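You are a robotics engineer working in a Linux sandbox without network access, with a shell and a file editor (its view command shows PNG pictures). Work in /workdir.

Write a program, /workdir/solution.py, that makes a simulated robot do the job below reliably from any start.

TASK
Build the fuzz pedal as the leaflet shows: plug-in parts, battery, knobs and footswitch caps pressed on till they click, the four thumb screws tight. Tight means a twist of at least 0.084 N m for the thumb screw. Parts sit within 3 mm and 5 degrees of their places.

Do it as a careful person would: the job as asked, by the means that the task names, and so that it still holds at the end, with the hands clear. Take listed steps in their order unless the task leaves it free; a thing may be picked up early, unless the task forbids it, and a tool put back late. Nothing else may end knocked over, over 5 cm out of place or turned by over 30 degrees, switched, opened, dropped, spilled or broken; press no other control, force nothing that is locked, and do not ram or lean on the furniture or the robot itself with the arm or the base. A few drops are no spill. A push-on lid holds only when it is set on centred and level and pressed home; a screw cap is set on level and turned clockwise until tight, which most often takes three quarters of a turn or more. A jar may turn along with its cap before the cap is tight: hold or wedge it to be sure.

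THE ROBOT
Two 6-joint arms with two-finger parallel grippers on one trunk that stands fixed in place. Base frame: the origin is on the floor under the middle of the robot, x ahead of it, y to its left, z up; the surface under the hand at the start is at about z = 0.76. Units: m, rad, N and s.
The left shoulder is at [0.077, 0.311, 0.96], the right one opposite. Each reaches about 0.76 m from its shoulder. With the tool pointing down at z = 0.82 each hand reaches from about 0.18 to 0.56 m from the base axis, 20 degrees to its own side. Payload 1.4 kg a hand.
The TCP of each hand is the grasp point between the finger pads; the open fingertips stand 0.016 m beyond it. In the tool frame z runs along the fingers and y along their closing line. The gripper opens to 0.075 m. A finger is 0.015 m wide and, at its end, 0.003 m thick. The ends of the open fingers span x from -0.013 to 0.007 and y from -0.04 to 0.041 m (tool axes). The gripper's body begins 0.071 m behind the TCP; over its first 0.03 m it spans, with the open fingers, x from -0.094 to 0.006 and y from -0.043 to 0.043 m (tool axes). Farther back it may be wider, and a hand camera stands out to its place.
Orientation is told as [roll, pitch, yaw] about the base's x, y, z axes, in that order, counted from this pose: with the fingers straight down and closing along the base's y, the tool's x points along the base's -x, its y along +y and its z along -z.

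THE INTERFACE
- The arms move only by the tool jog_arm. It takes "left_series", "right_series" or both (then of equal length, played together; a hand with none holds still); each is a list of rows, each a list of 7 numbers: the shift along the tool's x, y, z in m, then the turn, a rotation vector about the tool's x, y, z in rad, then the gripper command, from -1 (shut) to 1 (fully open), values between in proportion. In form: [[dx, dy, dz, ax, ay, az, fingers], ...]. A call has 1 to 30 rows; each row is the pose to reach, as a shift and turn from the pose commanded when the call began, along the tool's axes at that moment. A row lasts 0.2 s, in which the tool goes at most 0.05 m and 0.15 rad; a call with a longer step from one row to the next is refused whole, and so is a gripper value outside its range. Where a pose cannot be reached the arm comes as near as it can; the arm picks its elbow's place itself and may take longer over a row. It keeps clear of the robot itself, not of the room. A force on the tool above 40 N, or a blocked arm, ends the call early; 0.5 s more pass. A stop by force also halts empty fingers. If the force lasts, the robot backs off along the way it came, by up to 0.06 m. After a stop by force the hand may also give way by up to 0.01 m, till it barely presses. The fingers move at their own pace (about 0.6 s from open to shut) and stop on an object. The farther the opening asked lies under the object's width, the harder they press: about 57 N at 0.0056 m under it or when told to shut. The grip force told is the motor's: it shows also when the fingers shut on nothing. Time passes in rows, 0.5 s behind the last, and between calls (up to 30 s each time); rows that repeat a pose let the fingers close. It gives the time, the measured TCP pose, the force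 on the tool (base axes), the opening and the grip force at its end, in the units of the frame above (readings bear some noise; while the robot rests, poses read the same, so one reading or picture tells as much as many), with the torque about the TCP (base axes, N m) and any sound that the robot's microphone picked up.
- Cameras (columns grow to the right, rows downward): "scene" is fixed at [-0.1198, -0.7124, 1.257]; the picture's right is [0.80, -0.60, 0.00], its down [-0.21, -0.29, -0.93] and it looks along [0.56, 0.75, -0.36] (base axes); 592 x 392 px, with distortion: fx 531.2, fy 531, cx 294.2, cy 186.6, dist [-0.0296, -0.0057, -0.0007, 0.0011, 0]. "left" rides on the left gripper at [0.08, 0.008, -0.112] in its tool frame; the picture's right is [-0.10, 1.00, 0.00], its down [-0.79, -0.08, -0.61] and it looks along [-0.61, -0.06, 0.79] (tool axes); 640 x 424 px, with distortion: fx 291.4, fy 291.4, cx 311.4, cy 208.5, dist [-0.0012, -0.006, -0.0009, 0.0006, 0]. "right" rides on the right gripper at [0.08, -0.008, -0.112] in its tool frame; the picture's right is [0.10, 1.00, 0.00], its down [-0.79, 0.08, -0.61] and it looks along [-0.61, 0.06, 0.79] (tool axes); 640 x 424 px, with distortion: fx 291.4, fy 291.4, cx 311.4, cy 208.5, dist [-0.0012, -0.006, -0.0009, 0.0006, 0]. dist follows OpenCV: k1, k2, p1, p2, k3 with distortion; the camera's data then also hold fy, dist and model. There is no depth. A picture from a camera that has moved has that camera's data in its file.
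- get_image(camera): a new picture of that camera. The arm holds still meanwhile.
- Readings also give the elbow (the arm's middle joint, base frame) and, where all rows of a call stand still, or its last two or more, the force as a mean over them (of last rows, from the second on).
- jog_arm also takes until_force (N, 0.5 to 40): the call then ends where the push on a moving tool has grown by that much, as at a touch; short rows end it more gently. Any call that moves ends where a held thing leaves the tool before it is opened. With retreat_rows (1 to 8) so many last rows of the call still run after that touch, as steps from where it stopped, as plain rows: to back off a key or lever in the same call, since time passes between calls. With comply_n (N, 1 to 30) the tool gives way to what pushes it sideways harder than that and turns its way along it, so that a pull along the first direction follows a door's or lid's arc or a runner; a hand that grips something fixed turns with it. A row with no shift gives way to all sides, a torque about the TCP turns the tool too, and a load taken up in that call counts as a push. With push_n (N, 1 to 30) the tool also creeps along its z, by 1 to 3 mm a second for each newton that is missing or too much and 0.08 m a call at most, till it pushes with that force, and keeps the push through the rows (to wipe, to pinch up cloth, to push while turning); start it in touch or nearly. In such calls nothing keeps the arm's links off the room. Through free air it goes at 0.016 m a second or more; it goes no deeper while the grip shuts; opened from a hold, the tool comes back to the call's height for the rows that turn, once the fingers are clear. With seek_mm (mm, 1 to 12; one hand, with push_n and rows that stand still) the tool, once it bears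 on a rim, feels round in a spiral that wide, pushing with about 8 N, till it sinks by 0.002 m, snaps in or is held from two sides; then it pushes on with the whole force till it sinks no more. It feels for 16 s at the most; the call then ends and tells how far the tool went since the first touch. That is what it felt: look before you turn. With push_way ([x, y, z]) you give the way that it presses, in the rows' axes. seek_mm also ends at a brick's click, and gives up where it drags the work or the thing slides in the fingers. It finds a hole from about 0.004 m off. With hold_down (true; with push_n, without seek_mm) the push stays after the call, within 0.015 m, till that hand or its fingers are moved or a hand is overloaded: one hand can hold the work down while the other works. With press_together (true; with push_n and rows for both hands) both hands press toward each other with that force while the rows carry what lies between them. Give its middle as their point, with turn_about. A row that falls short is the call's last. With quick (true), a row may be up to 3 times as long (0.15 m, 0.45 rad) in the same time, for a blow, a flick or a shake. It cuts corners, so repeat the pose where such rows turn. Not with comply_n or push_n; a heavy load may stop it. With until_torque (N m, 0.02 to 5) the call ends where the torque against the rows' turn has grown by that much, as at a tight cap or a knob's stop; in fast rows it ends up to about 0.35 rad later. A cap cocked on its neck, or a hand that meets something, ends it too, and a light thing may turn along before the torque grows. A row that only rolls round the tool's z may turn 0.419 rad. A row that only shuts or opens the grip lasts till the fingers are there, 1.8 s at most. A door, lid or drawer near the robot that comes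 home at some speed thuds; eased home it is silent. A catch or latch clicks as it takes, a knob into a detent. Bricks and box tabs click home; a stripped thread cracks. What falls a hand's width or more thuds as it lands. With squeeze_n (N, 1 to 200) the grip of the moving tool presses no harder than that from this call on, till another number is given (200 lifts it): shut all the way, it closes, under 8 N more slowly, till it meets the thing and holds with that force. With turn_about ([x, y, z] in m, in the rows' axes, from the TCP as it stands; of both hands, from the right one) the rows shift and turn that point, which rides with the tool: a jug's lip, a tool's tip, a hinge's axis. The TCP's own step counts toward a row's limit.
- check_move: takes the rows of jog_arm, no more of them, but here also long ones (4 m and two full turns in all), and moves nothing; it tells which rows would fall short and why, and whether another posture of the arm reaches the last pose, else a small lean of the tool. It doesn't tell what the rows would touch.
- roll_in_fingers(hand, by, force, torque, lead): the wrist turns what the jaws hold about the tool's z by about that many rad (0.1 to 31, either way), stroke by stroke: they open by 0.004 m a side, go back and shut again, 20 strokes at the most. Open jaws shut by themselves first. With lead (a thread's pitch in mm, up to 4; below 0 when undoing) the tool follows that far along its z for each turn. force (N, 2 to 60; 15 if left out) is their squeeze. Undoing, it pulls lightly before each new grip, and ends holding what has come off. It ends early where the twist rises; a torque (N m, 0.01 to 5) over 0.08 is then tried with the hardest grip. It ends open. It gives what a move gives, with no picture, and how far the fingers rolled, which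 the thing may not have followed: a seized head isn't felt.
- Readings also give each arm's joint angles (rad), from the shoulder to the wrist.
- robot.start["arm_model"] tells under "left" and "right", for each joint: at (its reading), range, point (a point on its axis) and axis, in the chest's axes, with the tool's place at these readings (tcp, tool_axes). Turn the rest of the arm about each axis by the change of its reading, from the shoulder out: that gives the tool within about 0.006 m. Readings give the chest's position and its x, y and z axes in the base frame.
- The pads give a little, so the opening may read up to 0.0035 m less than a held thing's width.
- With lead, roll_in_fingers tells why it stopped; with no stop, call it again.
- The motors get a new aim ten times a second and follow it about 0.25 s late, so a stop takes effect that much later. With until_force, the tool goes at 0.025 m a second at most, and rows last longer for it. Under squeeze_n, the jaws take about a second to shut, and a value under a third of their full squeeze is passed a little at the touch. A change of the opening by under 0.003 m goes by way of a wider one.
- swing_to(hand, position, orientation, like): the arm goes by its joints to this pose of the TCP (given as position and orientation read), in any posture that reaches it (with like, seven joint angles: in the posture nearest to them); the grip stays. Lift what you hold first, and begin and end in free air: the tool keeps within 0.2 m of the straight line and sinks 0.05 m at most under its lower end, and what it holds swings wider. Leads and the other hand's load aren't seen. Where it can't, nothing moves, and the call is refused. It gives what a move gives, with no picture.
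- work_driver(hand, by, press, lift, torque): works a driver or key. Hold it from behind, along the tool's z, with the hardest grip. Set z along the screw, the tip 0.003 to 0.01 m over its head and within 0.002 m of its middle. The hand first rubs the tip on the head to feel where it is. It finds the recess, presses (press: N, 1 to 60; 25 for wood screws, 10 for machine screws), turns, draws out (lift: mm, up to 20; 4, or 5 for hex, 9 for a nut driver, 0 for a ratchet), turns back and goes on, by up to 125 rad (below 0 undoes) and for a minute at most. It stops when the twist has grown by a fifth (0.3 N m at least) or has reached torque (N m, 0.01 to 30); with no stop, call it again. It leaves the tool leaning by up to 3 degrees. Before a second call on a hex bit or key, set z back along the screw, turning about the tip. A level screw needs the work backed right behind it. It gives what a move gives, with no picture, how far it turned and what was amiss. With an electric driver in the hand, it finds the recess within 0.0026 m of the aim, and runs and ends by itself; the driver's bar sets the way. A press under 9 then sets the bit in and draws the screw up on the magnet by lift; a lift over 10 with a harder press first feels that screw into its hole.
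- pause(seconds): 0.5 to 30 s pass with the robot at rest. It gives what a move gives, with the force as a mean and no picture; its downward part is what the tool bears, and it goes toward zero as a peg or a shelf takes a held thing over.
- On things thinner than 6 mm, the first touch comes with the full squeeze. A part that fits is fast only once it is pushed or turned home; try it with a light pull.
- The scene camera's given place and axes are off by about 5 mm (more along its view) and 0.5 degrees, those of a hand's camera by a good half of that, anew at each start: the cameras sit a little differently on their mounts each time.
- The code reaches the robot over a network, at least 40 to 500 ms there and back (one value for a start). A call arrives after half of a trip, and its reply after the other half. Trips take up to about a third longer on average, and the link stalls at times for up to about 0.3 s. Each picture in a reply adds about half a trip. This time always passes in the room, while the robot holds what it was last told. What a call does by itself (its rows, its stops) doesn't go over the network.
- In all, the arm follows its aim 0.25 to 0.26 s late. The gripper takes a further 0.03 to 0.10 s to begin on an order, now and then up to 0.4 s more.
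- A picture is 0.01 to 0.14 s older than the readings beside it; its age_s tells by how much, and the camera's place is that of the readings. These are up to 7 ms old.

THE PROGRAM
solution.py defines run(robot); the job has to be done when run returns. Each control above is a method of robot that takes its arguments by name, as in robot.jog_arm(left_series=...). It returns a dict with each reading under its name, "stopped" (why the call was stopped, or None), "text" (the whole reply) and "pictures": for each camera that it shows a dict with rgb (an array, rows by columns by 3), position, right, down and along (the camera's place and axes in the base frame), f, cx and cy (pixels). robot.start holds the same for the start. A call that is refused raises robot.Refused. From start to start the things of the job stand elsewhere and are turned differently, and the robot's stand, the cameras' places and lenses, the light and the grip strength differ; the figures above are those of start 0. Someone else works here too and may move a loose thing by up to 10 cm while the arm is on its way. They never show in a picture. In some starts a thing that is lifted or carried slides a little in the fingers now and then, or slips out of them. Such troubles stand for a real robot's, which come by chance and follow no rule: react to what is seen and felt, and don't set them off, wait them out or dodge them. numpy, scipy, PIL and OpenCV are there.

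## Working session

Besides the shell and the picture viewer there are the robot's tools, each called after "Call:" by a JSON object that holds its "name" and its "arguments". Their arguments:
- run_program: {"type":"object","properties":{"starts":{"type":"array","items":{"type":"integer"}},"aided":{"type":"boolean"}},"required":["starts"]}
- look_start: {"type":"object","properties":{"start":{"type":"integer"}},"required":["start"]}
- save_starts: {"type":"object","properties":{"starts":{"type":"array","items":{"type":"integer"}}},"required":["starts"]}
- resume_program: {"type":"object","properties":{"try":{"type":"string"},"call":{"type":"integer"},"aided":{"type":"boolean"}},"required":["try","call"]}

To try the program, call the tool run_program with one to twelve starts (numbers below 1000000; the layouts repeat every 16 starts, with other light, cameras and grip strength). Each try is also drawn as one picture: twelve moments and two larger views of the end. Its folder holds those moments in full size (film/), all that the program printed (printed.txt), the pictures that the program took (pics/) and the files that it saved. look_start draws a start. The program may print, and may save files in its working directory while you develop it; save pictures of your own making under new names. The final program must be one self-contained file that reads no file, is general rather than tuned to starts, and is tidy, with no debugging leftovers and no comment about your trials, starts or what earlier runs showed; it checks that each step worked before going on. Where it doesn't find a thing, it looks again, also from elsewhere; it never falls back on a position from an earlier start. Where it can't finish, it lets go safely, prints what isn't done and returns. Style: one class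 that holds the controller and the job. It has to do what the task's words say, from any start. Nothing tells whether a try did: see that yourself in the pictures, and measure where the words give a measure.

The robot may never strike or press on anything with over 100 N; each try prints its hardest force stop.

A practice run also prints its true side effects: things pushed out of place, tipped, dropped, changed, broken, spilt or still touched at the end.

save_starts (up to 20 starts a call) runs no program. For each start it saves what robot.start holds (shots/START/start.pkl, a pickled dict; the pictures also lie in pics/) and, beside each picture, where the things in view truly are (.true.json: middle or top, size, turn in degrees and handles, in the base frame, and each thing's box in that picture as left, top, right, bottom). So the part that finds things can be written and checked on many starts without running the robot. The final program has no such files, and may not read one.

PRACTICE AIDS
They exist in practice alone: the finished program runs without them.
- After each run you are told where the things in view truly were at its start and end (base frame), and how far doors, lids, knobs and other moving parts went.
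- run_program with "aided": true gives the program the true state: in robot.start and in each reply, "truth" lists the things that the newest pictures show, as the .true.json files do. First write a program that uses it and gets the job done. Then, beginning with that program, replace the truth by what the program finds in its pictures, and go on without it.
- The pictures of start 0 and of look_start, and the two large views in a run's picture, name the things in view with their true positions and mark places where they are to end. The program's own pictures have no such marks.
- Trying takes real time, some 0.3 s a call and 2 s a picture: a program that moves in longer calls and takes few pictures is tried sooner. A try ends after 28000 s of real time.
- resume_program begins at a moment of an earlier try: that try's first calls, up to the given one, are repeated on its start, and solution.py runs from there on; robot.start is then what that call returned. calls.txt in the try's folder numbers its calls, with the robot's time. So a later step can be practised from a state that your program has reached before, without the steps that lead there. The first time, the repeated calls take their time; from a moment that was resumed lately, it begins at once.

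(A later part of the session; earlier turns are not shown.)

View /workdir/runs/019_start2/film.png

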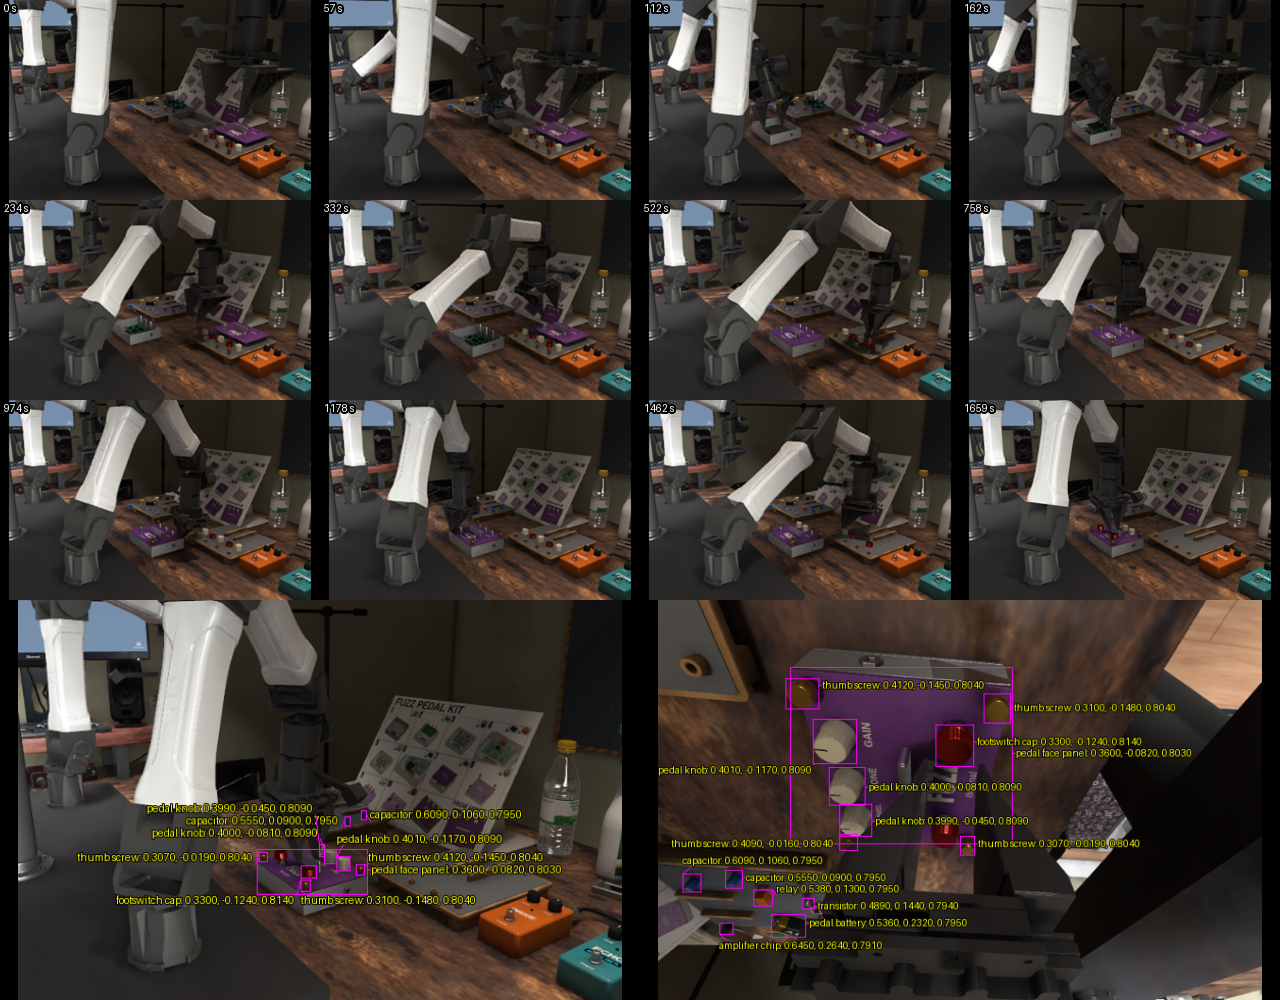

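```bash
cd /workdir; ls; ls src dev; wc -l src/*.py; cat solution.py
```

```text
cache
dev
pics
runs
shots
solution.py
src
src_bak_018
start0
v
dev:
__pycache__
a_geom.py
align.py
armfit.py
base.py
build.py
c1.py
cam.py
e1.py
e2.py
e3.py
ed.py
f1.py
f2.py
f3.py
f4.py
fake.py
g1.py
g2.py
g3.py
g4.py
k1.py
kin.py
last.py
m1.py
m2.py
m3.py
m4.py
m5.py
mont.py
orth.py
prof.py
runner.py
sf.py
sfm.py
shapefit.py
t1.py
t10.py
t11.py
t12.py
t13.py
t14.py
t15.py
t16.py
t17.py
t2.py
t3.py
t4.py
t5.py
t6.py
t7.py
t8.py
t9.py
tr.py
truth.py
u1.py
u2.py
u3.py
u4.py
u5.py
views11.pkl
views15.pkl
views3.pkl
vis.py
x1.py
x2.py
x3.py
x4.py
x5.py
x6.py
x7.py
x8.py
x9.py
zoom.py

src:
a_geom.py
b_sight.py
c_const.py
c_kit.py
d_belief.py
e_find.py
f_move.py
g_handle.py
h_job.py
  283 src/a_geom.py
  169 src/b_sight.py
   43 src/c_const.py
  161 src/c_kit.py
  234 src/d_belief.py
  177 src/e_find.py
  142 src/f_move.py
  254 src/g_handle.py
  212 src/h_job.py
 1675 total
import sys
sys.path.insert(0,'/workdir/dev')
from x9 import run
```

```bash
cd /workdir; cat src/a_geom.py src/b_sight.py src/c_const.py src/c_kit.py
```

```text
"""Builds the fuzz pedal with the two arms, guided by the hand cameras."""
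import functools
import itertools
from types import SimpleNamespace as Record

import cv2
import numpy as np
from scipy.spatial import ConvexHull
from scipy.spatial.transform import Rotation

MM = 0.001
DEG = np.pi / 180
UP = np.array([0.0, 0.0, 1.0])
TOOL_DOWN = np.diag([-1.0, 1.0, -1.0])


# ---------------------------------------------------------------- geometry
# A pose is a 4 x 4 matrix; a step is a shift and a rotation vector, six numbers in all.

def turn(vector):
    return Rotation.from_rotvec(np.array(vector, float)).as_matrix()


def turn_of(matrix):
    return Rotation.from_matrix(matrix).as_rotvec()


def about_z(angle):
    return turn(np.multiply.outer(angle, UP))


def about_y(angle):
    return turn(np.multiply.outer(angle, [0, 1, 0]))


def unit(vector):
    return vector / (np.linalg.norm(vector, axis=-1, keepdims=True) + 1e-12)


def ramp(value, low, high):
    return np.clip((value - low) / (high - low), 0, 1)


def wrap(angle, period=2 * np.pi):
    return (angle + period / 2) % period - period / 2


def frame(position=(0, 0, 0), rotation=np.eye(3)):
    pose = np.zeros(np.broadcast_shapes(np.shape(position)[:-1], np.shape(rotation)[:-2]) + (4, 4))
    pose[..., :3, :3], pose[..., :3, 3], pose[..., 3, 3] = rotation, position, 1
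    return pose


def inverse(pose):
    return np.linalg.inv(pose)


def apply(pose, points):
    return np.asarray(points) @ pose[:3, :3].T + pose[:3, 3]


def shifted(pose, shift):
    return frame(pose[..., :3, 3] + shift, pose[..., :3, :3])


def nudged(pose, step):
    """The pose shifted by step[:3] and turned about its own origin by step[3:]."""
    return frame(pose[:3, 3] + step[..., :3], turn(step[..., 3:]) @ pose[:3, :3])


def step_between(start, end):
    return np.r_[end[:3, 3] - start[:3, 3], turn_of(end[:3, :3] @ start[:3, :3].T)]


def yaw_of(pose):
    return np.arctan2(pose[1, 0], pose[0, 0])


def tilt_of(pose):
    return np.arccos(np.clip(pose[2, 2], -1, 1))


def leaning(yaw, lean):
    """The tool's axes when its fingers point down and lean toward the heading yaw."""
    return about_z(yaw) @ about_y(-np.asarray(lean)) @ TOOL_DOWN


def carried(lever=(0, 0, 0), axes=np.eye(3)):
    """How a step, given along the axes, moves a frame that rides at the lever's end."""
    x, y, z = lever
    jacobian = np.zeros((6, 6))
    jacobian[:3, :3] = jacobian[3:, 3:] = axes
    jacobian[:3, 3:] = np.array([[0, z, -y], [-z, 0, x], [y, -x, 0]]) @ axes
    return jacobian


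def doubt(across, height, tilt, yaw):
    """The covariance of a step, from spreads in millimetres and degrees."""
    return np.diag(np.square([across * MM, across * MM, height * MM, tilt * DEG, tilt * DEG, yaw * DEG]))


# ---------------------------------------------------------------- shapes
# A shape is made of convex solids, which hide and block things, and of marks: points on its
# edges, each with its direction, the signed radius if it is on a cylinder's flank, and the
# edge's length if that is straight. Sizes in mm.

def line(start, end, spacing=3.0):
    start, end = np.array(start, float), np.array(end, float)
    length = np.linalg.norm(end - start)
    count = int(np.clip(length / spacing + 0.37, 2, 24))
    return [Record(marks=[[*(start + (end - start) * (k + 1) / (count + 1)), *unit(end - start), 0, length]
                          for k in range(count)])]


def path(*corners, spacing=3.0):
    return sum((line(a, b, spacing) for a, b in zip(corners, corners[1:])), [])


def rect(x, y, half_x, half_y, z):
    return path(*[(x + a * half_x, y + b * half_y, z) for a, b in ((1, 1), (-1, 1), (-1, -1), (1, -1), (1, 1))])


def circle(x, y, radius, z):
    angles = np.linspace(0, 2 * np.pi, 10 if radius < 3.7 else 18, endpoint=False)
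    return [Record(marks=[[x + radius * np.cos(a), y + radius * np.sin(a), z, -np.sin(a), np.cos(a), 0, 0, 0]
                          for a in angles])]


def solid(corners, colour=None):
    return [Record(corners=np.array(corners, float), colour=colour)]


def block(x, y, half_x, half_y, low, high, colour=None):
    return solid(list(itertools.product((x - half_x, x + half_x), (y - half_y, y + half_y), (low, high))), colour)


def peg(x, y, radius, low, high, colour=None, top_radius=None):
    angles = np.linspace(0, 2 * np.pi, 12, endpoint=False)
    return solid([(x + r * np.cos(a), y + r * np.sin(a), z)
                  for r, z in ((radius, low), (top_radius or radius, high)) for a in angles], colour)


def box(x, y, half_x, half_y, low, high, colour=None, foot=True):
    parts = block(x, y, half_x, half_y, low, high, colour) + rect(x, y, half_x, half_y, high)
    if high - low > 2.7:
        for a, b in itertools.product((x - half_x, x + half_x), (y - half_y, y + half_y)):
            parts += line((a, b, low), (a, b, high), 2.0)
    return parts + (rect(x, y, half_x, half_y, low) if foot else [])


def cylinder(x, y, radius, low, high, colour=None, foot=True, top_radius=None):
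    top_radius = top_radius or radius
    flanks = [[x, y, low + (high - low) * share, 0, 0, 1, side * (radius + (top_radius - radius) * share), 0]
              for share in np.linspace(0, 1, 5 if high - low < 7.3 else 7)[1:-1] for side in (-1, 1)]
    return (peg(x, y, radius, low, high, colour, top_radius) + [Record(marks=flanks)]
            + circle(x, y, top_radius, high) + (circle(x, y, radius, low) if foot else []))


def make_shape(parts):
    marks = np.array([mark for part in parts for mark in getattr(part, "marks", [])], float).reshape(-1, 8)
    solids = [part for part in parts if hasattr(part, "corners")]
    corners = [part.corners * MM for part in solids]
    planes = np.tile([0.0, 0, 0, -1], (14, len(solids), 1))
    skin = []
    for index, points in enumerate(corners):
        hull = ConvexHull(points)
        faces = np.unique(hull.equations.round(6) + 0.0, axis=0)[:14]
        planes[:len(faces), index] = faces
        touching = np.abs(points @ faces[:, :3].T + faces[:, 3]) < 0.01 * MM
        for a, b in zip(*np.nonzero(np.triu(touching.astype(int) @ touching.T >= 2, 1))):
            count = min(int(np.linalg.norm(points[a] - points[b]) / (3 * MM)) + 2, 26)
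            skin.append(np.linspace(points[a], points[b], count))
    every = np.vstack(corners)
    return Record(points=marks[:, :3] * MM, ways=marks[:, 3:6], radii=marks[:, 6] * MM,
                  bold=(marks[:, 7] > 62) | (marks[:, 7] < 62).all(), corners=corners,
                  planes=planes.astype(np.float32), skin=np.unique(np.vstack(skin).round(4), axis=0),
                  colours=[part.colour for part in solids], low=every.min(0), high=every.max(0),
                  middle=(every.min(0) + every.max(0)) / 2, reach=np.linalg.norm(np.ptp(every, axis=0)) / 2)


def heights_over(shape, points):
    """For each face of each of the shape's solids, the height of each point over it."""
    faces = shape.planes.reshape(-1, 4)
    return (faces[:, :3] @ points.T.astype(np.float32) + faces[:, 3:]).reshape(*shape.planes.shape[:2], -1)


def hidden_by(shape, points, eye, margin=-0.15 * MM):
    """Which of the points the shape, grown by the margin, hides from the eye (all in the shape's frame)."""
    heights = heights_over(shape, np.vstack([eye, points])) - np.float32(margin)
    heights = heights[:, ~(heights > 0).all(2).any(0)]
    rate = heights[..., :1] - heights[..., 1:] + np.float32(1e-9)
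    cut = -heights[..., 1:] / rate
    return (np.where(rate < 0, cut, 0).max(0) < np.where(rate >= 0, cut, 1).min(0)).any(0)


def clearance(shape, points, enough):
    """About how far the nearest of the points (in the shape's frame) is from the shape."""
    near = points[((points > shape.low - enough) & (points < shape.high + enough)).all(1)]
    return min(heights_over(shape, near).max(0).min(), enough) if len(near) else enough


def gap_between(first, first_pose, second, second_pose, enough):
    relative = inverse(first_pose) @ second_pose
    if np.linalg.norm(apply(relative, second.middle) - first.middle) > first.reach + second.reach + enough:
        return enough
    return min(clearance(first, apply(relative, second.skin), enough),
               clearance(second, apply(inverse(relative), first.skin), enough))


# ---------------------------------------------------------------- arms
# Joints, as counted here: azimuth, three pitches, the wrist's sideways tilt and its roll.

def make_arm(start, side):
    model = start["arm_model"][side]
    at, limits, points, axes = (np.array(model[key])[[0, 1, 3, 4, 5, 6]] for key in ("at", "range", "point", "axis"))
    points = points + start["chest position"]
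    tool = frame(np.add(model["tcp"], start["chest position"]), turn(turn_of(np.array(model["tool_axes"]).T)))
    wrist = points[4] + axes[4] * ((points[5] - points[4]) @ axes[4])
    arm = Record(base=np.r_[points[0, :2], points[1, 2]], offset=np.linalg.norm(points[1, :2] - points[0, :2]),
                 links=np.linalg.norm(np.diff([*points[1:4], wrist], axis=0), axis=1),
                 wrist=apply(inverse(tool), wrist))
    joints = joints_for(arm, tool)
    signs = np.sign((arm_axes(arm, joints)[1] * axes).sum(1))
    arm.limits = np.sort(joints[:, None] + signs[:, None] * (limits - at[:, None]), axis=1)
    return arm


def arm_points(arm, joints):
    """Shoulder, elbow, the forearm's end and the wrist."""
    out = about_z(joints[..., 0])[..., 0]
    points = [arm.base + out * arm.offset]
    for length, pitch in zip(arm.links, np.cumsum(joints[..., 1:4], -1).T):
        points.append(points[-1] + length * (out * np.sin(pitch)[..., None] + UP * np.cos(pitch)[..., None]))
    return points


def tool_pose(arm, joints):
    angles = np.stack([joints[..., 1:4].sum(-1), joints[..., 4], joints[..., 5]], -1)
    rotation = about_z(joints[..., 0]) @ Rotation.from_euler("YXZ", angles).as_matrix()
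    return frame(arm_points(arm, joints)[-1] - rotation @ arm.wrist, rotation)


def joints_for(arm, pose):
    """The joints that give the tool this pose; where it is out of reach, the elbow comes out straight."""
    wrist = pose[..., :3, 3] + pose[..., :3, :3] @ arm.wrist - arm.base
    azimuth = np.arctan2(wrist[..., 1], wrist[..., 0])
    local = about_z(-azimuth) @ pose[..., :3, :3]
    pitch = np.arctan2(local[..., 0, 2], local[..., 2, 2]) % (2 * np.pi)
    upper, fore, last = arm.links
    out = np.hypot(wrist[..., 0], wrist[..., 1]) - arm.offset - last * np.sin(pitch)
    up = wrist[..., 2] - last * np.cos(pitch)
    elbow = np.arccos(np.clip((out ** 2 + up ** 2 - upper ** 2 - fore ** 2) / (2 * upper * fore), -1, 1))
    shoulder = np.arctan2(out, up) - np.arctan2(fore * np.sin(elbow), upper + fore * np.cos(elbow))
    return np.stack([azimuth, shoulder, elbow, pitch - shoulder - elbow,
                     -np.arcsin(np.clip(local[..., 1, 2], -1, 1)), np.arctan2(local[..., 1, 0], local[..., 1, 1])], -1)


def joint_room(arm, joints):
    """The least angle left to a joint's stop; a nearly straight elbow counts as one."""
    room = np.minimum(joints - arm.limits[:, 0], arm.limits[:, 1] - joints)
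    return np.minimum(room.min(-1), joints[..., 2] - 0.4)


def arm_axes(arm, joints):
    """A point on each joint's axis, and that axis."""
    points = arm_points(arm, joints)
    plane = about_z(joints[0])
    axes = [UP, *[plane[:, 1]] * 3, (plane @ about_y(joints[1:4].sum()))[:, 0], tool_pose(arm, joints)[:3, 2]]
    return np.array([arm.base, *points, points[-1]]), np.array(axes)


def arm_jacobian(arm, joints, point):
    points, axes = arm_axes(arm, joints)
    return np.vstack([np.cross(axes, point - points).T, axes.T])


def gravity_loads(arm, joints):
    """Roughly the torque (N m) that the arm's weight puts on each joint."""
    points, axes = arm_axes(arm, joints)
    middles = np.array([*(points[1:3] + points[2:4]) / 2, points[3], points[4],
                        apply(tool_pose(arm, joints), (-0.04, 0, -0.1))])
    torques = np.cross(middles - points[:, None], -9.8 * np.outer([1.4, 0.9, 0.45, 0.4, 0.7], UP))
    return np.triu((torques * axes[:, None]).sum(2), -1).sum(1)


# ---------------------------------------------------------------- pictures

def make_view(picture):
    """A picture without lens distortion, with the camera's pose as it was read and a field of edge directions."""
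    matrix = np.array([[picture["f"], 0, picture["cx"]], [0, picture.get("fy", picture["f"]), picture["cy"]], [0, 0, 1]])
    rgb = cv2.undistort(np.ascontiguousarray(picture["rgb"]), matrix, np.array(picture.get("dist", [0.0] * 5), float))
    rgb = cv2.GaussianBlur(rgb.astype(np.float32), (0, 0), 0.6)
    down, across = np.gradient(np.sqrt(rgb + 8), axis=(0, 1))
    strongest = cv2.dilate((across ** 2 + down ** 2).sum(2), np.ones((3, 3)))[..., None]
    field = np.dstack([(across ** 2 - down ** 2).sum(2), 2 * (across * down).sum(2)]) / (strongest + 0.01)
    field = cv2.GaussianBlur(1.5 * field, (0, 0), 0.7)
    axes = turn(turn_of(np.array([picture["right"], picture["down"], picture["along"]]).T))
    return Record(name="view", rgb=rgb, fields={0: field}, focal=np.diag(matrix)[:2], centre=matrix[:2, 2],
                  size=np.array(rgb.shape[1::-1]), read=frame(picture["position"], axes))


def edge_field(view, blur):
    level = min((0, 1.5, 3, 6), key=lambda each: abs(each - blur))
    if level not in view.fields:
        view.fields[level] = cv2.GaussianBlur(view.fields[0], (0, 0), level) * np.float32(1 + level / 4)
    return view.fields[level]


def project(view, points):
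    local = (np.asarray(points) - view.pose[:3, 3]) @ view.pose[:3, :3]
    return local[..., :2] / np.maximum(local[..., 2:], 1e-3) * view.focal + view.centre


def inside(view, pixels, margin=4):
    return ((pixels > margin) & (pixels < view.size - 1 - margin)).all(-1)


def sample(image, pixels):
    """The image's values at the pixels, which come as an array of rows by columns by 2."""
    return cv2.remap(image, np.clip(pixels, -9, 9999).astype(np.float32), None, cv2.INTER_LINEAR)


def painted(view, shape, pose):
    """For each pixel the number of the shape's solid that it shows, or 0."""
    labels = np.zeros(view.size[::-1], np.uint8)
    solids = [apply(pose, corners) - view.pose[:3, 3] for corners in shape.corners]
    for index in np.argsort([-np.linalg.norm(points.mean(0)) for points in solids]):
        if (solids[index] @ view.pose[:3, 2]).min() > 0.005:
            outline = cv2.convexHull((project(view, solids[index] + view.pose[:3, 3]) * 8).astype(np.int32))
            cv2.fillConvexPoly(labels, outline, int(index) + 1, shift=3)
    return labels


def silhouette(view, shape, pose, grow, colour=None):
    """A mask of the pixels that the shape's solids cover, or those of them that have this colour."""
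    part = Record(corners=[corners for corners, each in zip(shape.corners, shape.colours) if colour in (None, each)])
    return cv2.dilate(painted(view, part, pose), np.ones((2 * grow + 1,) * 2, np.uint8)) > 0


def tint(view, colour):
< truncated lines 341-402 >
...) + found[..., 1] * (2 * x * y).astype(np.float32)


def nearest_edges(marks, spread):
    """For each mark the colour edge that best fits it: its offset in pixels and its weight."""
    steps = np.arange(-int(6 * spread) - 3, int(6 * spread) + 4) / 2
    spots = marks.pixels[:, None] + steps[None, :, None] * marks.normals[:, None]
    colours = sum(sample(marks.view.rgb, spots + side * marks.normals[:, None, ::-1] * [1, -1]) for side in (-1, 0, 1)) / 3
    change = np.linalg.norm(colours[:, 2:] - colours[:, :-2], axis=2) / np.sqrt(colours.mean(axis=(1, 2))[:, None] + 8)
    before, here, after = change[:, :-2], change[:, 1:-1], change[:, 2:]
    peak = (here > before) & (here >= after) & (here > 0.22)
    places = steps[2:-2] + np.where(peak, (before - after) / np.minimum(4 * (before + after - 2 * here), -1e-6), 0)
    merit = np.where(peak, here / (here + 0.7), 0) * np.exp(-0.5 * (places / spread) ** 2)
    best = (np.arange(len(merit)), merit.argmax(1))
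    return places[best], merit[best]


def match(sights, shape, start, covariance):
    """Fits a shape to the edges in the sights (pairs of view and blockers), from a pose known that well."""
    def look(bold=False):
        return [marks for marks in (seen_marks(view, shape, pose, blockers, bold) for view, blockers in sights)
                if len(marks.index) > 2]

    def jacobian():
        return np.vstack([mark_jacobian(marks, pose[:3, 3]) for marks in seen])

    pose, prior = start, np.linalg.inv(covariance)
    seen, spread, random = look(), covariance, np.random.default_rng(0)
    for attempt in range(9):
        play = np.sqrt(((jacobian() @ spread) * jacobian()).sum(1).mean()) if seen else 0
        if play < 0.9:
            break
        seen = play > 3 and look(bold=True) or look()
        steps = random.normal(size=(int(min(300 * play, 2500)), 6)) @ np.linalg.cholesky(spread).T
        steps[0] = 0
        away = steps + step_between(start, pose)
        scores = sum(edge_agreement(marks, pose[:3, 3], steps, play / 3).sum(1) for marks in seen)
        best = steps[np.argsort(((away @ prior) * away).sum(1) / 2 - scores)[:12]]
        pose, spread = nudged(pose, best[0]), spread * 0.12 + (best - best[0]).T @ (best - best[0]) / 30
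    for spread in (1.3, 1.0, 0.8, 0.7, None):
        seen = look() if spread in (1.3, 0.7) else [seen_marks(marks.view, shape, pose, [], index=marks.index) for marks in seen]
        if not seen:
            return Record(pose=pose, count=0, support=0.0, merit=0.0)
        rows = jacobian()
        offsets, weights = np.hstack([nearest_edges(marks, spread or 0.7) for marks in seen])
        information, pull = rows.T @ (rows * weights[:, None]) / 0.3, rows.T @ (weights * offsets) / 0.3
        if spread:
            pose = nudged(pose, np.linalg.solve(information + prior, pull - prior @ step_between(start, pose)))
    agreement = np.hstack([edge_agreement(marks, pose[:3, 3], np.zeros((1, 6)), 0)[0] for marks in seen])
    return Record(pose=pose, information=information, pull=pull, count=len(agreement), support=agreement.mean(),
                  merit=(agreement - 0.2) @ np.hstack([lone_share(marks) for marks in seen]))


TABLE_HEIGHT = 0.76
WIDEST = 0.075
HEADROOM = 0.097
SIGHT_LINE = np.array([-0.55, 0, 0.835])
JOINT_OFFSET = np.array([0.03, 0.02, 0.02, 0.045, 0.04, 0.045])
JOINT_SLACK = np.array([0.9, 0.8, 0.9, 1.0, 0.9, 0.6]) * 1e-3
JOINT_PLAY = np.array([2.85, 0.8, 0.6, 0.1, 0.6, 0.85]) * 1e-3
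JOINT_SAG = np.array([0, 1.3, 2.7, 3.5, 3.5, 0]) * 1e-3
JOINT_SAG_DOUBT = np.array([0.01, 0.6, 1.8, 5, 4, 0.01]) * 1e-3
JOINT_FRICTION = np.array([3.8, 15, 9.5, 7, 5, 6.5]) * 1e-3
JOINT_STIFFNESS = np.array([80.0, 80, 80, 10, 10, 10])
LEAST_JOINT_STEP = np.array([1, 1.2, 2.5, 2.5, 1.5, 2]) * 1e-3
VIEWS_KEPT, ATTEMPTS = 8, 5
FINGER_END = 15.6
MAP_CORNER, MAP_SIZE = np.array([0.1, -0.55]), (700, 1100)
# The room that the gripper is given, sideways and below in mm: least at the fingertips, most at its body.
MARGINS = ((1, 0.4), (2.5, 1.8), (4.5, 4.5), (7, 8))
# The large things, each with its height over the table as the kit is laid out.
DECKS = {"board": 0.038, "panel": 0.0412, "enclosure": 0.002, "parts tray": 0.026, "panel tray": 0.026}
LANDMARKS = ("board", "panel", "enclosure")

# A colour as log(red / green) and log(blue / green), the least share of that, and its width.
HUES = {"green": (-1.05, -0.55, 0.5, 0.3), "purple": (0.8, 0.95, 0.5, 0.3), "blue": (-0.35, 0.6, 0.42, 0.25),
        "orange": (0.63, -0.95, 0.72, 0.16), "gold": (0.29, -0.9, 0.62, 0.13), "red": (1.45, -0.15, 0.55, 0.35)}
# For a colour that shadows or the mat may share: the sureness from which it counts, its cap and its weight.
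COLOUR_WORTH = {"black": (0.25, 0.5, 1), "pins": (0.3, 0.9, 2), "silver": (0.1, 1, 0.4)}
UPRIGHT_BONUS = 3.0
LEAST_MERIT, LEAST_TINTED = 10.0, 0.25
SCREW_PITCH, SCREW_TWIST = 0.7, 0.13
FINGERTIPS = np.array([1, 0, FINGER_END]) * MM
# The space beside a tray's outer edge, where other things stand.
NEIGHBOURS = np.array(list(itertools.product((-0.12, 0.15), (0.112, 0.25), (-0.026, 0.04))))
BENCHES = {"left": (0.36, 0.02), "right": (0.355, -0.085)}
# Where, about the place that it aims at, a part is tried until it goes in.
PECKS = [(0, 0)] * 2 + [radius * MM * about_z(index * 2.4)[:2, 0] for index, radius in enumerate(np.linspace(0.7, 2.2, 10))]
# Looks at a tray: the point aimed at, from its middle, the bearing and the distance.
TRAY_VIEWS = ((-0.03, 0, 0, 0.22), (-0.05, 0.045, -30, 0.17), (0.04, 0.045, -25, 0.17), (0.05, 0, 0, 0.18),
              (0.04, -0.045, 35, 0.17), (-0.05, -0.045, 40, 0.17), (-0.06, 0, 0, 0.17))
# What lies on each hand's side: a plate on a tray, and the small parts.
KIT = {"left": ("board", "parts tray", "battery", "relay", "capacitor", "capacitor", "chip", "transistor", "transistor"),
       "right": ("panel", "panel tray", "cap", "cap", "knob", "knob", "knob", "screw", "screw", "screw", "screw")}


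# ---------------------------------------------------------------- the kit and the gripper, in mm
# In a thing's own frame x points away from the builder and z up, as it stands in the finished pedal.

@functools.lru_cache(maxsize=64)
def gripper_shape(opening):
    parts = block(-42, 0, 52, opening / 2 + 32, -71, -57) + block(-44, 0, 52, 45, -125, -71)
    for side in (-1, 1):
        def at(x, out, z):
            return x, side * (opening / 2 + out), z

        levels = [[at(x, out, z) for x in (far, 7.1) for out in (0, thick)]
                  for far, thick, z in ((-5, 2.8, FINGER_END), (-25.5, 7.5, -12.6), (-60, 26, -57))]
        parts += solid(levels[0] + levels[1]) + solid(levels[1] + levels[2])
        parts += path(at(-26.6, 0, -14), at(-5, 0, 14.4), at(7.1, 0, 14.3), at(7.1, 2.73, 14.3),
                      at(7.1, 7.45, -12.55), at(7.1, 17.24, -36), spacing=2.0)
    return make_shape(parts)


def lattice(corners, spacing):
    """Points all over the faces of a solid with eight corners."""
    corners = corners.reshape(2, 2, 2, 3)
    counts = [int(np.linalg.norm(np.diff(corners, axis=axis), axis=-1).max() / spacing) + 2 for axis in range(3)]
    shares = np.array(list(itertools.product(*(np.linspace(0, 1, count) for count in counts))))
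    shares = shares[(shares % 1 == 0).any(1)]
    return np.einsum("ni,nj,nk,ijkl->nl", *(np.c_[1 - share, share] for share in shares.T), corners)


def camera_shape():
    return make_shape(block(0, 0, 24, 24, -27, 3))


def tray_parts():
    return block(0, 0, 105, 95.2, -26, 0) + rect(0, 0, 100.2, 90.3, 0) + rect(0, 0, 105, 95.2, -1.1)


def parts_tray_shape():
    parts = tray_parts() + box(-73.5, 0, 6.8, 11.5, 0, 5.4) + box(-24.5, -48, 6.8, 11.5, 0, 5.4)
    for side in (-1, 1):
        parts += cylinder(-73.5, side * 34, 5.7, 0, 5.4) + cylinder(-73.5, side * 68, 5.7, 0, 5.4)
        parts += block(56, side * 30, 36, 4, 0, 10)
    return make_shape(parts)


def panel_tray_shape():
    return make_shape(tray_parts() + [part for y in (-72, -24, 24, 72) for part in cylinder(-79.5, y, 4.8, 0, 9.6)])


def enclosure_shape():
    parts = block(0, 0, 59, 72.5, 0, 5) + rect(0, 0, 59, 72.5, 35) + rect(0, 0, 59, 72.5, 2)
    for a in (-1, 1):
        parts += block(a * 57.5, 0, 1.5, 72.5, 0, 35) + block(0, a * 71, 59, 1.5, 0, 35)
        parts += line((a * 56, -59.5, 35), (a * 56, 59.5, 35)) + line((-46, a * 69.5, 35), (46, a * 69.5, 35))
        for b in (-1, 1):
            parts += block(a * 52.5, b * 66, 6.5, 6.5, 0, 35) + circle(a * 51, b * 64.5, 2.2, 35)
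            parts += path((a * 56, b * 59.5, 35), (a * 46, b * 59.5, 35), (a * 46, b * 69.5, 35))
            parts += line((a * 59, b * 72.5, 2), (a * 59, b * 72.5, 35), 5)
        parts += cylinder(-7.3, a * 46.3, 3.2, 5, 8.7, "gold") + cylinder(46.4, a * 46.3, 3.2, 5, 8.7, "gold")
        parts += cylinder(-7.3, a * 46.3, 1.6, 8.7, 18, foot=False)
        parts += block(-36.5 + a * 15.1, 0, 1.1, 28.1, 5, 10, "black") + block(-36.5, a * 27, 16.2, 1.1, 5, 10, "black")
    return make_shape(parts + rect(-36.5, 0, 16.2, 28.1, 10) + rect(-36.5, 0, 16.2, 28.1, 5))


def board_shape():
    parts = box(0, 0, 33, 52.2, -1.6, 0, "green", foot=False) + circle(-26.3, 46, 2.2, 0) + circle(-26.3, -46, 2.2, 0)
    for x in (0.7, -22.3):
        parts += box(x, 0, 5.9, 10.4, 0, 5.4, "black")
        parts += cylinder(x, 31, 5.5, 0, 5.5, "black") + cylinder(x, -31, 5.5, 0, 5.5, "black")
    for y in (-36, 0, 36):
        parts += box(22.6, y, 5.7, 5.7, 0, 11, "silver") + cylinder(22.6, y, 2.9, 11, 39.7, "silver", foot=False)
    return make_shape(parts)


def panel_shape():
    parts = box(0, 0, 59.3, 72.7, -2, 0, "purple", foot=False) + box(0, 0, 2, 29.7, 0, 20)
    for side in (-1, 1):
        parts += circle(51, side * 64.5, 2.5, 0) + circle(-51, side * 64.5, 2.5, 0) + circle(41, side * 36, 4.4, 0)
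        parts += cylinder(-29.8, side * 42.1, 4.6, 2.5, 16.4, foot=False) + peg(-29.8, side * 42.1, 7, 0, 2.5)
        parts += block(-29.8, side * 42.1, 6, 6, -13, -2)
    return make_shape(parts + circle(41, 0, 4.4, 0))


def make_shapes():
    def can(radius, height, colour):
        return make_shape(cylinder(0, 0, radius, 5.6, height, colour) + cylinder(0, 0, 2.8, 0, 5.6))

    def brick(height, colour, pins=()):
        return make_shape(box(0, 0, 5.35, 9.85, 5.7, height, colour) + box(0, 0, 3.7, 8.2, 0, 5.7)
                          + [part for x in pins for part in block(x, 0, 0.1, 6.9, 1, 5.3, "pins")])

    battery = (block(0, 7.45, 12.7, 16.85, 0, 17, "black") + block(0, -14.9, 12.7, 5.5, 0, 17, "gold")
               + box(0, 1.95, 12.7, 22.35, 0, 17)[1:] + block(0, -22.4, 10, 2.1, 5, 12)
               + path((12.7, -9.4, 0), (12.7, -9.4, 17), (-12.7, -9.4, 17), (-12.7, -9.4, 0), (12.7, -9.4, 0)))
    return {"table": make_shape(block(0, 0, 900, 900, -40, 0)), "camera": camera_shape(),
            "parts tray": parts_tray_shape(), "panel tray": panel_tray_shape(),
            "enclosure": enclosure_shape(), "board": board_shape(), "panel": panel_shape(),
            "capacitor": can(5.3, 18.1, "blue"), "transistor": can(4.75, 13.9, "silver"),
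            "chip": brick(11.2, "black", (-3.7, 3.7)), "relay": brick(17.2, "orange"), "battery": make_shape(battery),
            "screw": make_shape(cylinder(0, 0, 6.3, 9.6, 18.1, "gold") + cylinder(0, 0, 2, 0, 9.6)),
            "knob": make_shape(cylinder(0, 0, 10.6, 0, 17.3, "cream", top_radius=9.0)),
            "cap": make_shape(cylinder(0, 0, 11.2, 0, 11, "red", top_radius=9.6))}


@functools.cache
def resting_turns(name):
    """The ways in which a thing may stand or lie, the upright ones first."""
    def around(tilt, count, period=360):
        return [about_z(yaw) @ turn(np.array(tilt) * DEG) for yaw in np.arange(count) * period / count * DEG]

    if name == "battery":
        return around((0, 0, 0), 36)
    if name in ("chip", "relay"):
        return (around((0, 0, 0), 12, 180) + around((0, 70 if name == "chip" else 90, 0), 20)
                + around((90, 0, 0), 20) + around((180, 0, 0), 10, 180))
    return around((0, 0, 0), 1) + around((0, 90, 0), 20) + around((180, 0, 0), 1)


# Where a thing is pinched: the middle and half size of a box (no half width makes it round) and the closing axes.
HANDLES = {
    "enclosure": [((-57.5, 0, 27), (1.5, 4, 8), "x"), ((-25, 71, 27), (4, 1.5, 8), "y"), ((-25, -71, 27), (4, 1.5, 8), "y")],
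    "board": [((22.6, 0, 5.5), (5.7, 5.7, 5.5), "xy")], "panel": [((0, 0, 10), (2, 29.7, 10), "xy")],
    "battery": [((0, 0, 8.5), (12.7, 24.3, 8.5), "xy")],
    "chip": [((0, 0, 8.45), (5.35, 9.85, 2.75), "xy")], "relay": [((0, 0, 11.45), (5.35, 9.85, 5.75), "xy")],
    "capacitor": [((0, 0, 11.85), (0, 5.3, 6.25), "")], "transistor": [((0, 0, 9.75), (0, 4.75, 4.15), "")],
    "screw": [((0, 0, 13.85), (0, 6.3, 4.25), "")], "knob": [((0, 0, 8.6), (0, 10.2, 8.6), "")],
    "cap": [((0, 0, 5.5), (0, 10.8, 5.5), "")]}


@functools.cache
def grips_for(name):
    """The tool's poses in the thing's frame that pinch a handle, each with its width, firmness and middle of contact."""
    poses, widths, firmness, contacts = [], [], [], []
    most = 60 if name in DECKS else 120
    for middle, half, axes in HANDLES[name]:
        yaws = {"": np.arange(0, 360, 15), "x": (90, 270), "y": (0, 180), "xy": (0, 90, 180, 270)}[axes]
        for yaw in yaws:
            across, width = half[1::-1] if axes and yaw % 180 else half[:2]
            face = np.array(list(itertools.product(np.linspace(-across, across, 13 if axes else 1), [0],
                                                   np.linspace(-half[2], half[2], 25))))
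            leans, us, zs = np.reshape(np.meshgrid(np.arange(-most, most + 1, 7.5), (-4, -2, 0, 2, 4),
                                                   np.arange(-half[2], half[2] + 4, max(half[2] / 4.5, 0.7))), (3, -1))
            rotations = leaning(0 * leans, leans * DEG)
            origins = np.c_[us, 0 * us, zs] - rotations @ (2, 0, FINGER_END - 4)
            x, _, z = np.moveaxis((face - origins[:, None]) @ rotations, -1, 0)
            touching = (z < FINGER_END - 0.8) & (z > -10) & (x < 6.4) & (x > np.maximum(-12, 0.7 * (z - FINGER_END) - 4.3))
            weights = touching / (touching.sum(1, keepdims=True) + 1e-9)
            centres = weights @ face
            spreads = np.sqrt((weights * np.square(face - centres[:, None]).sum(2)).sum(1))
            good = spreads > 1.0
            place = frame(np.array(middle) * MM, about_z(yaw * DEG))
            poses.append(place @ frame(origins[good] * MM, rotations[good]))
            widths.append(np.full(good.sum(), 2 * width * MM))
            firmness.append((np.minimum(spreads / 3, 1.2) - np.abs(centres[:, 0]) / 8)[good])
            contacts.append(apply(place, centres[good] * MM))
    return Record(poses=np.vstack(poses), widths=np.hstack(widths), firmness=np.hstack(firmness), contacts=np.vstack(contacts))


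def least_support(thing):
    """The share of a thing's edges that a picture must bear out."""
    return 0.5 if "tray" in thing.name else 0.37
```

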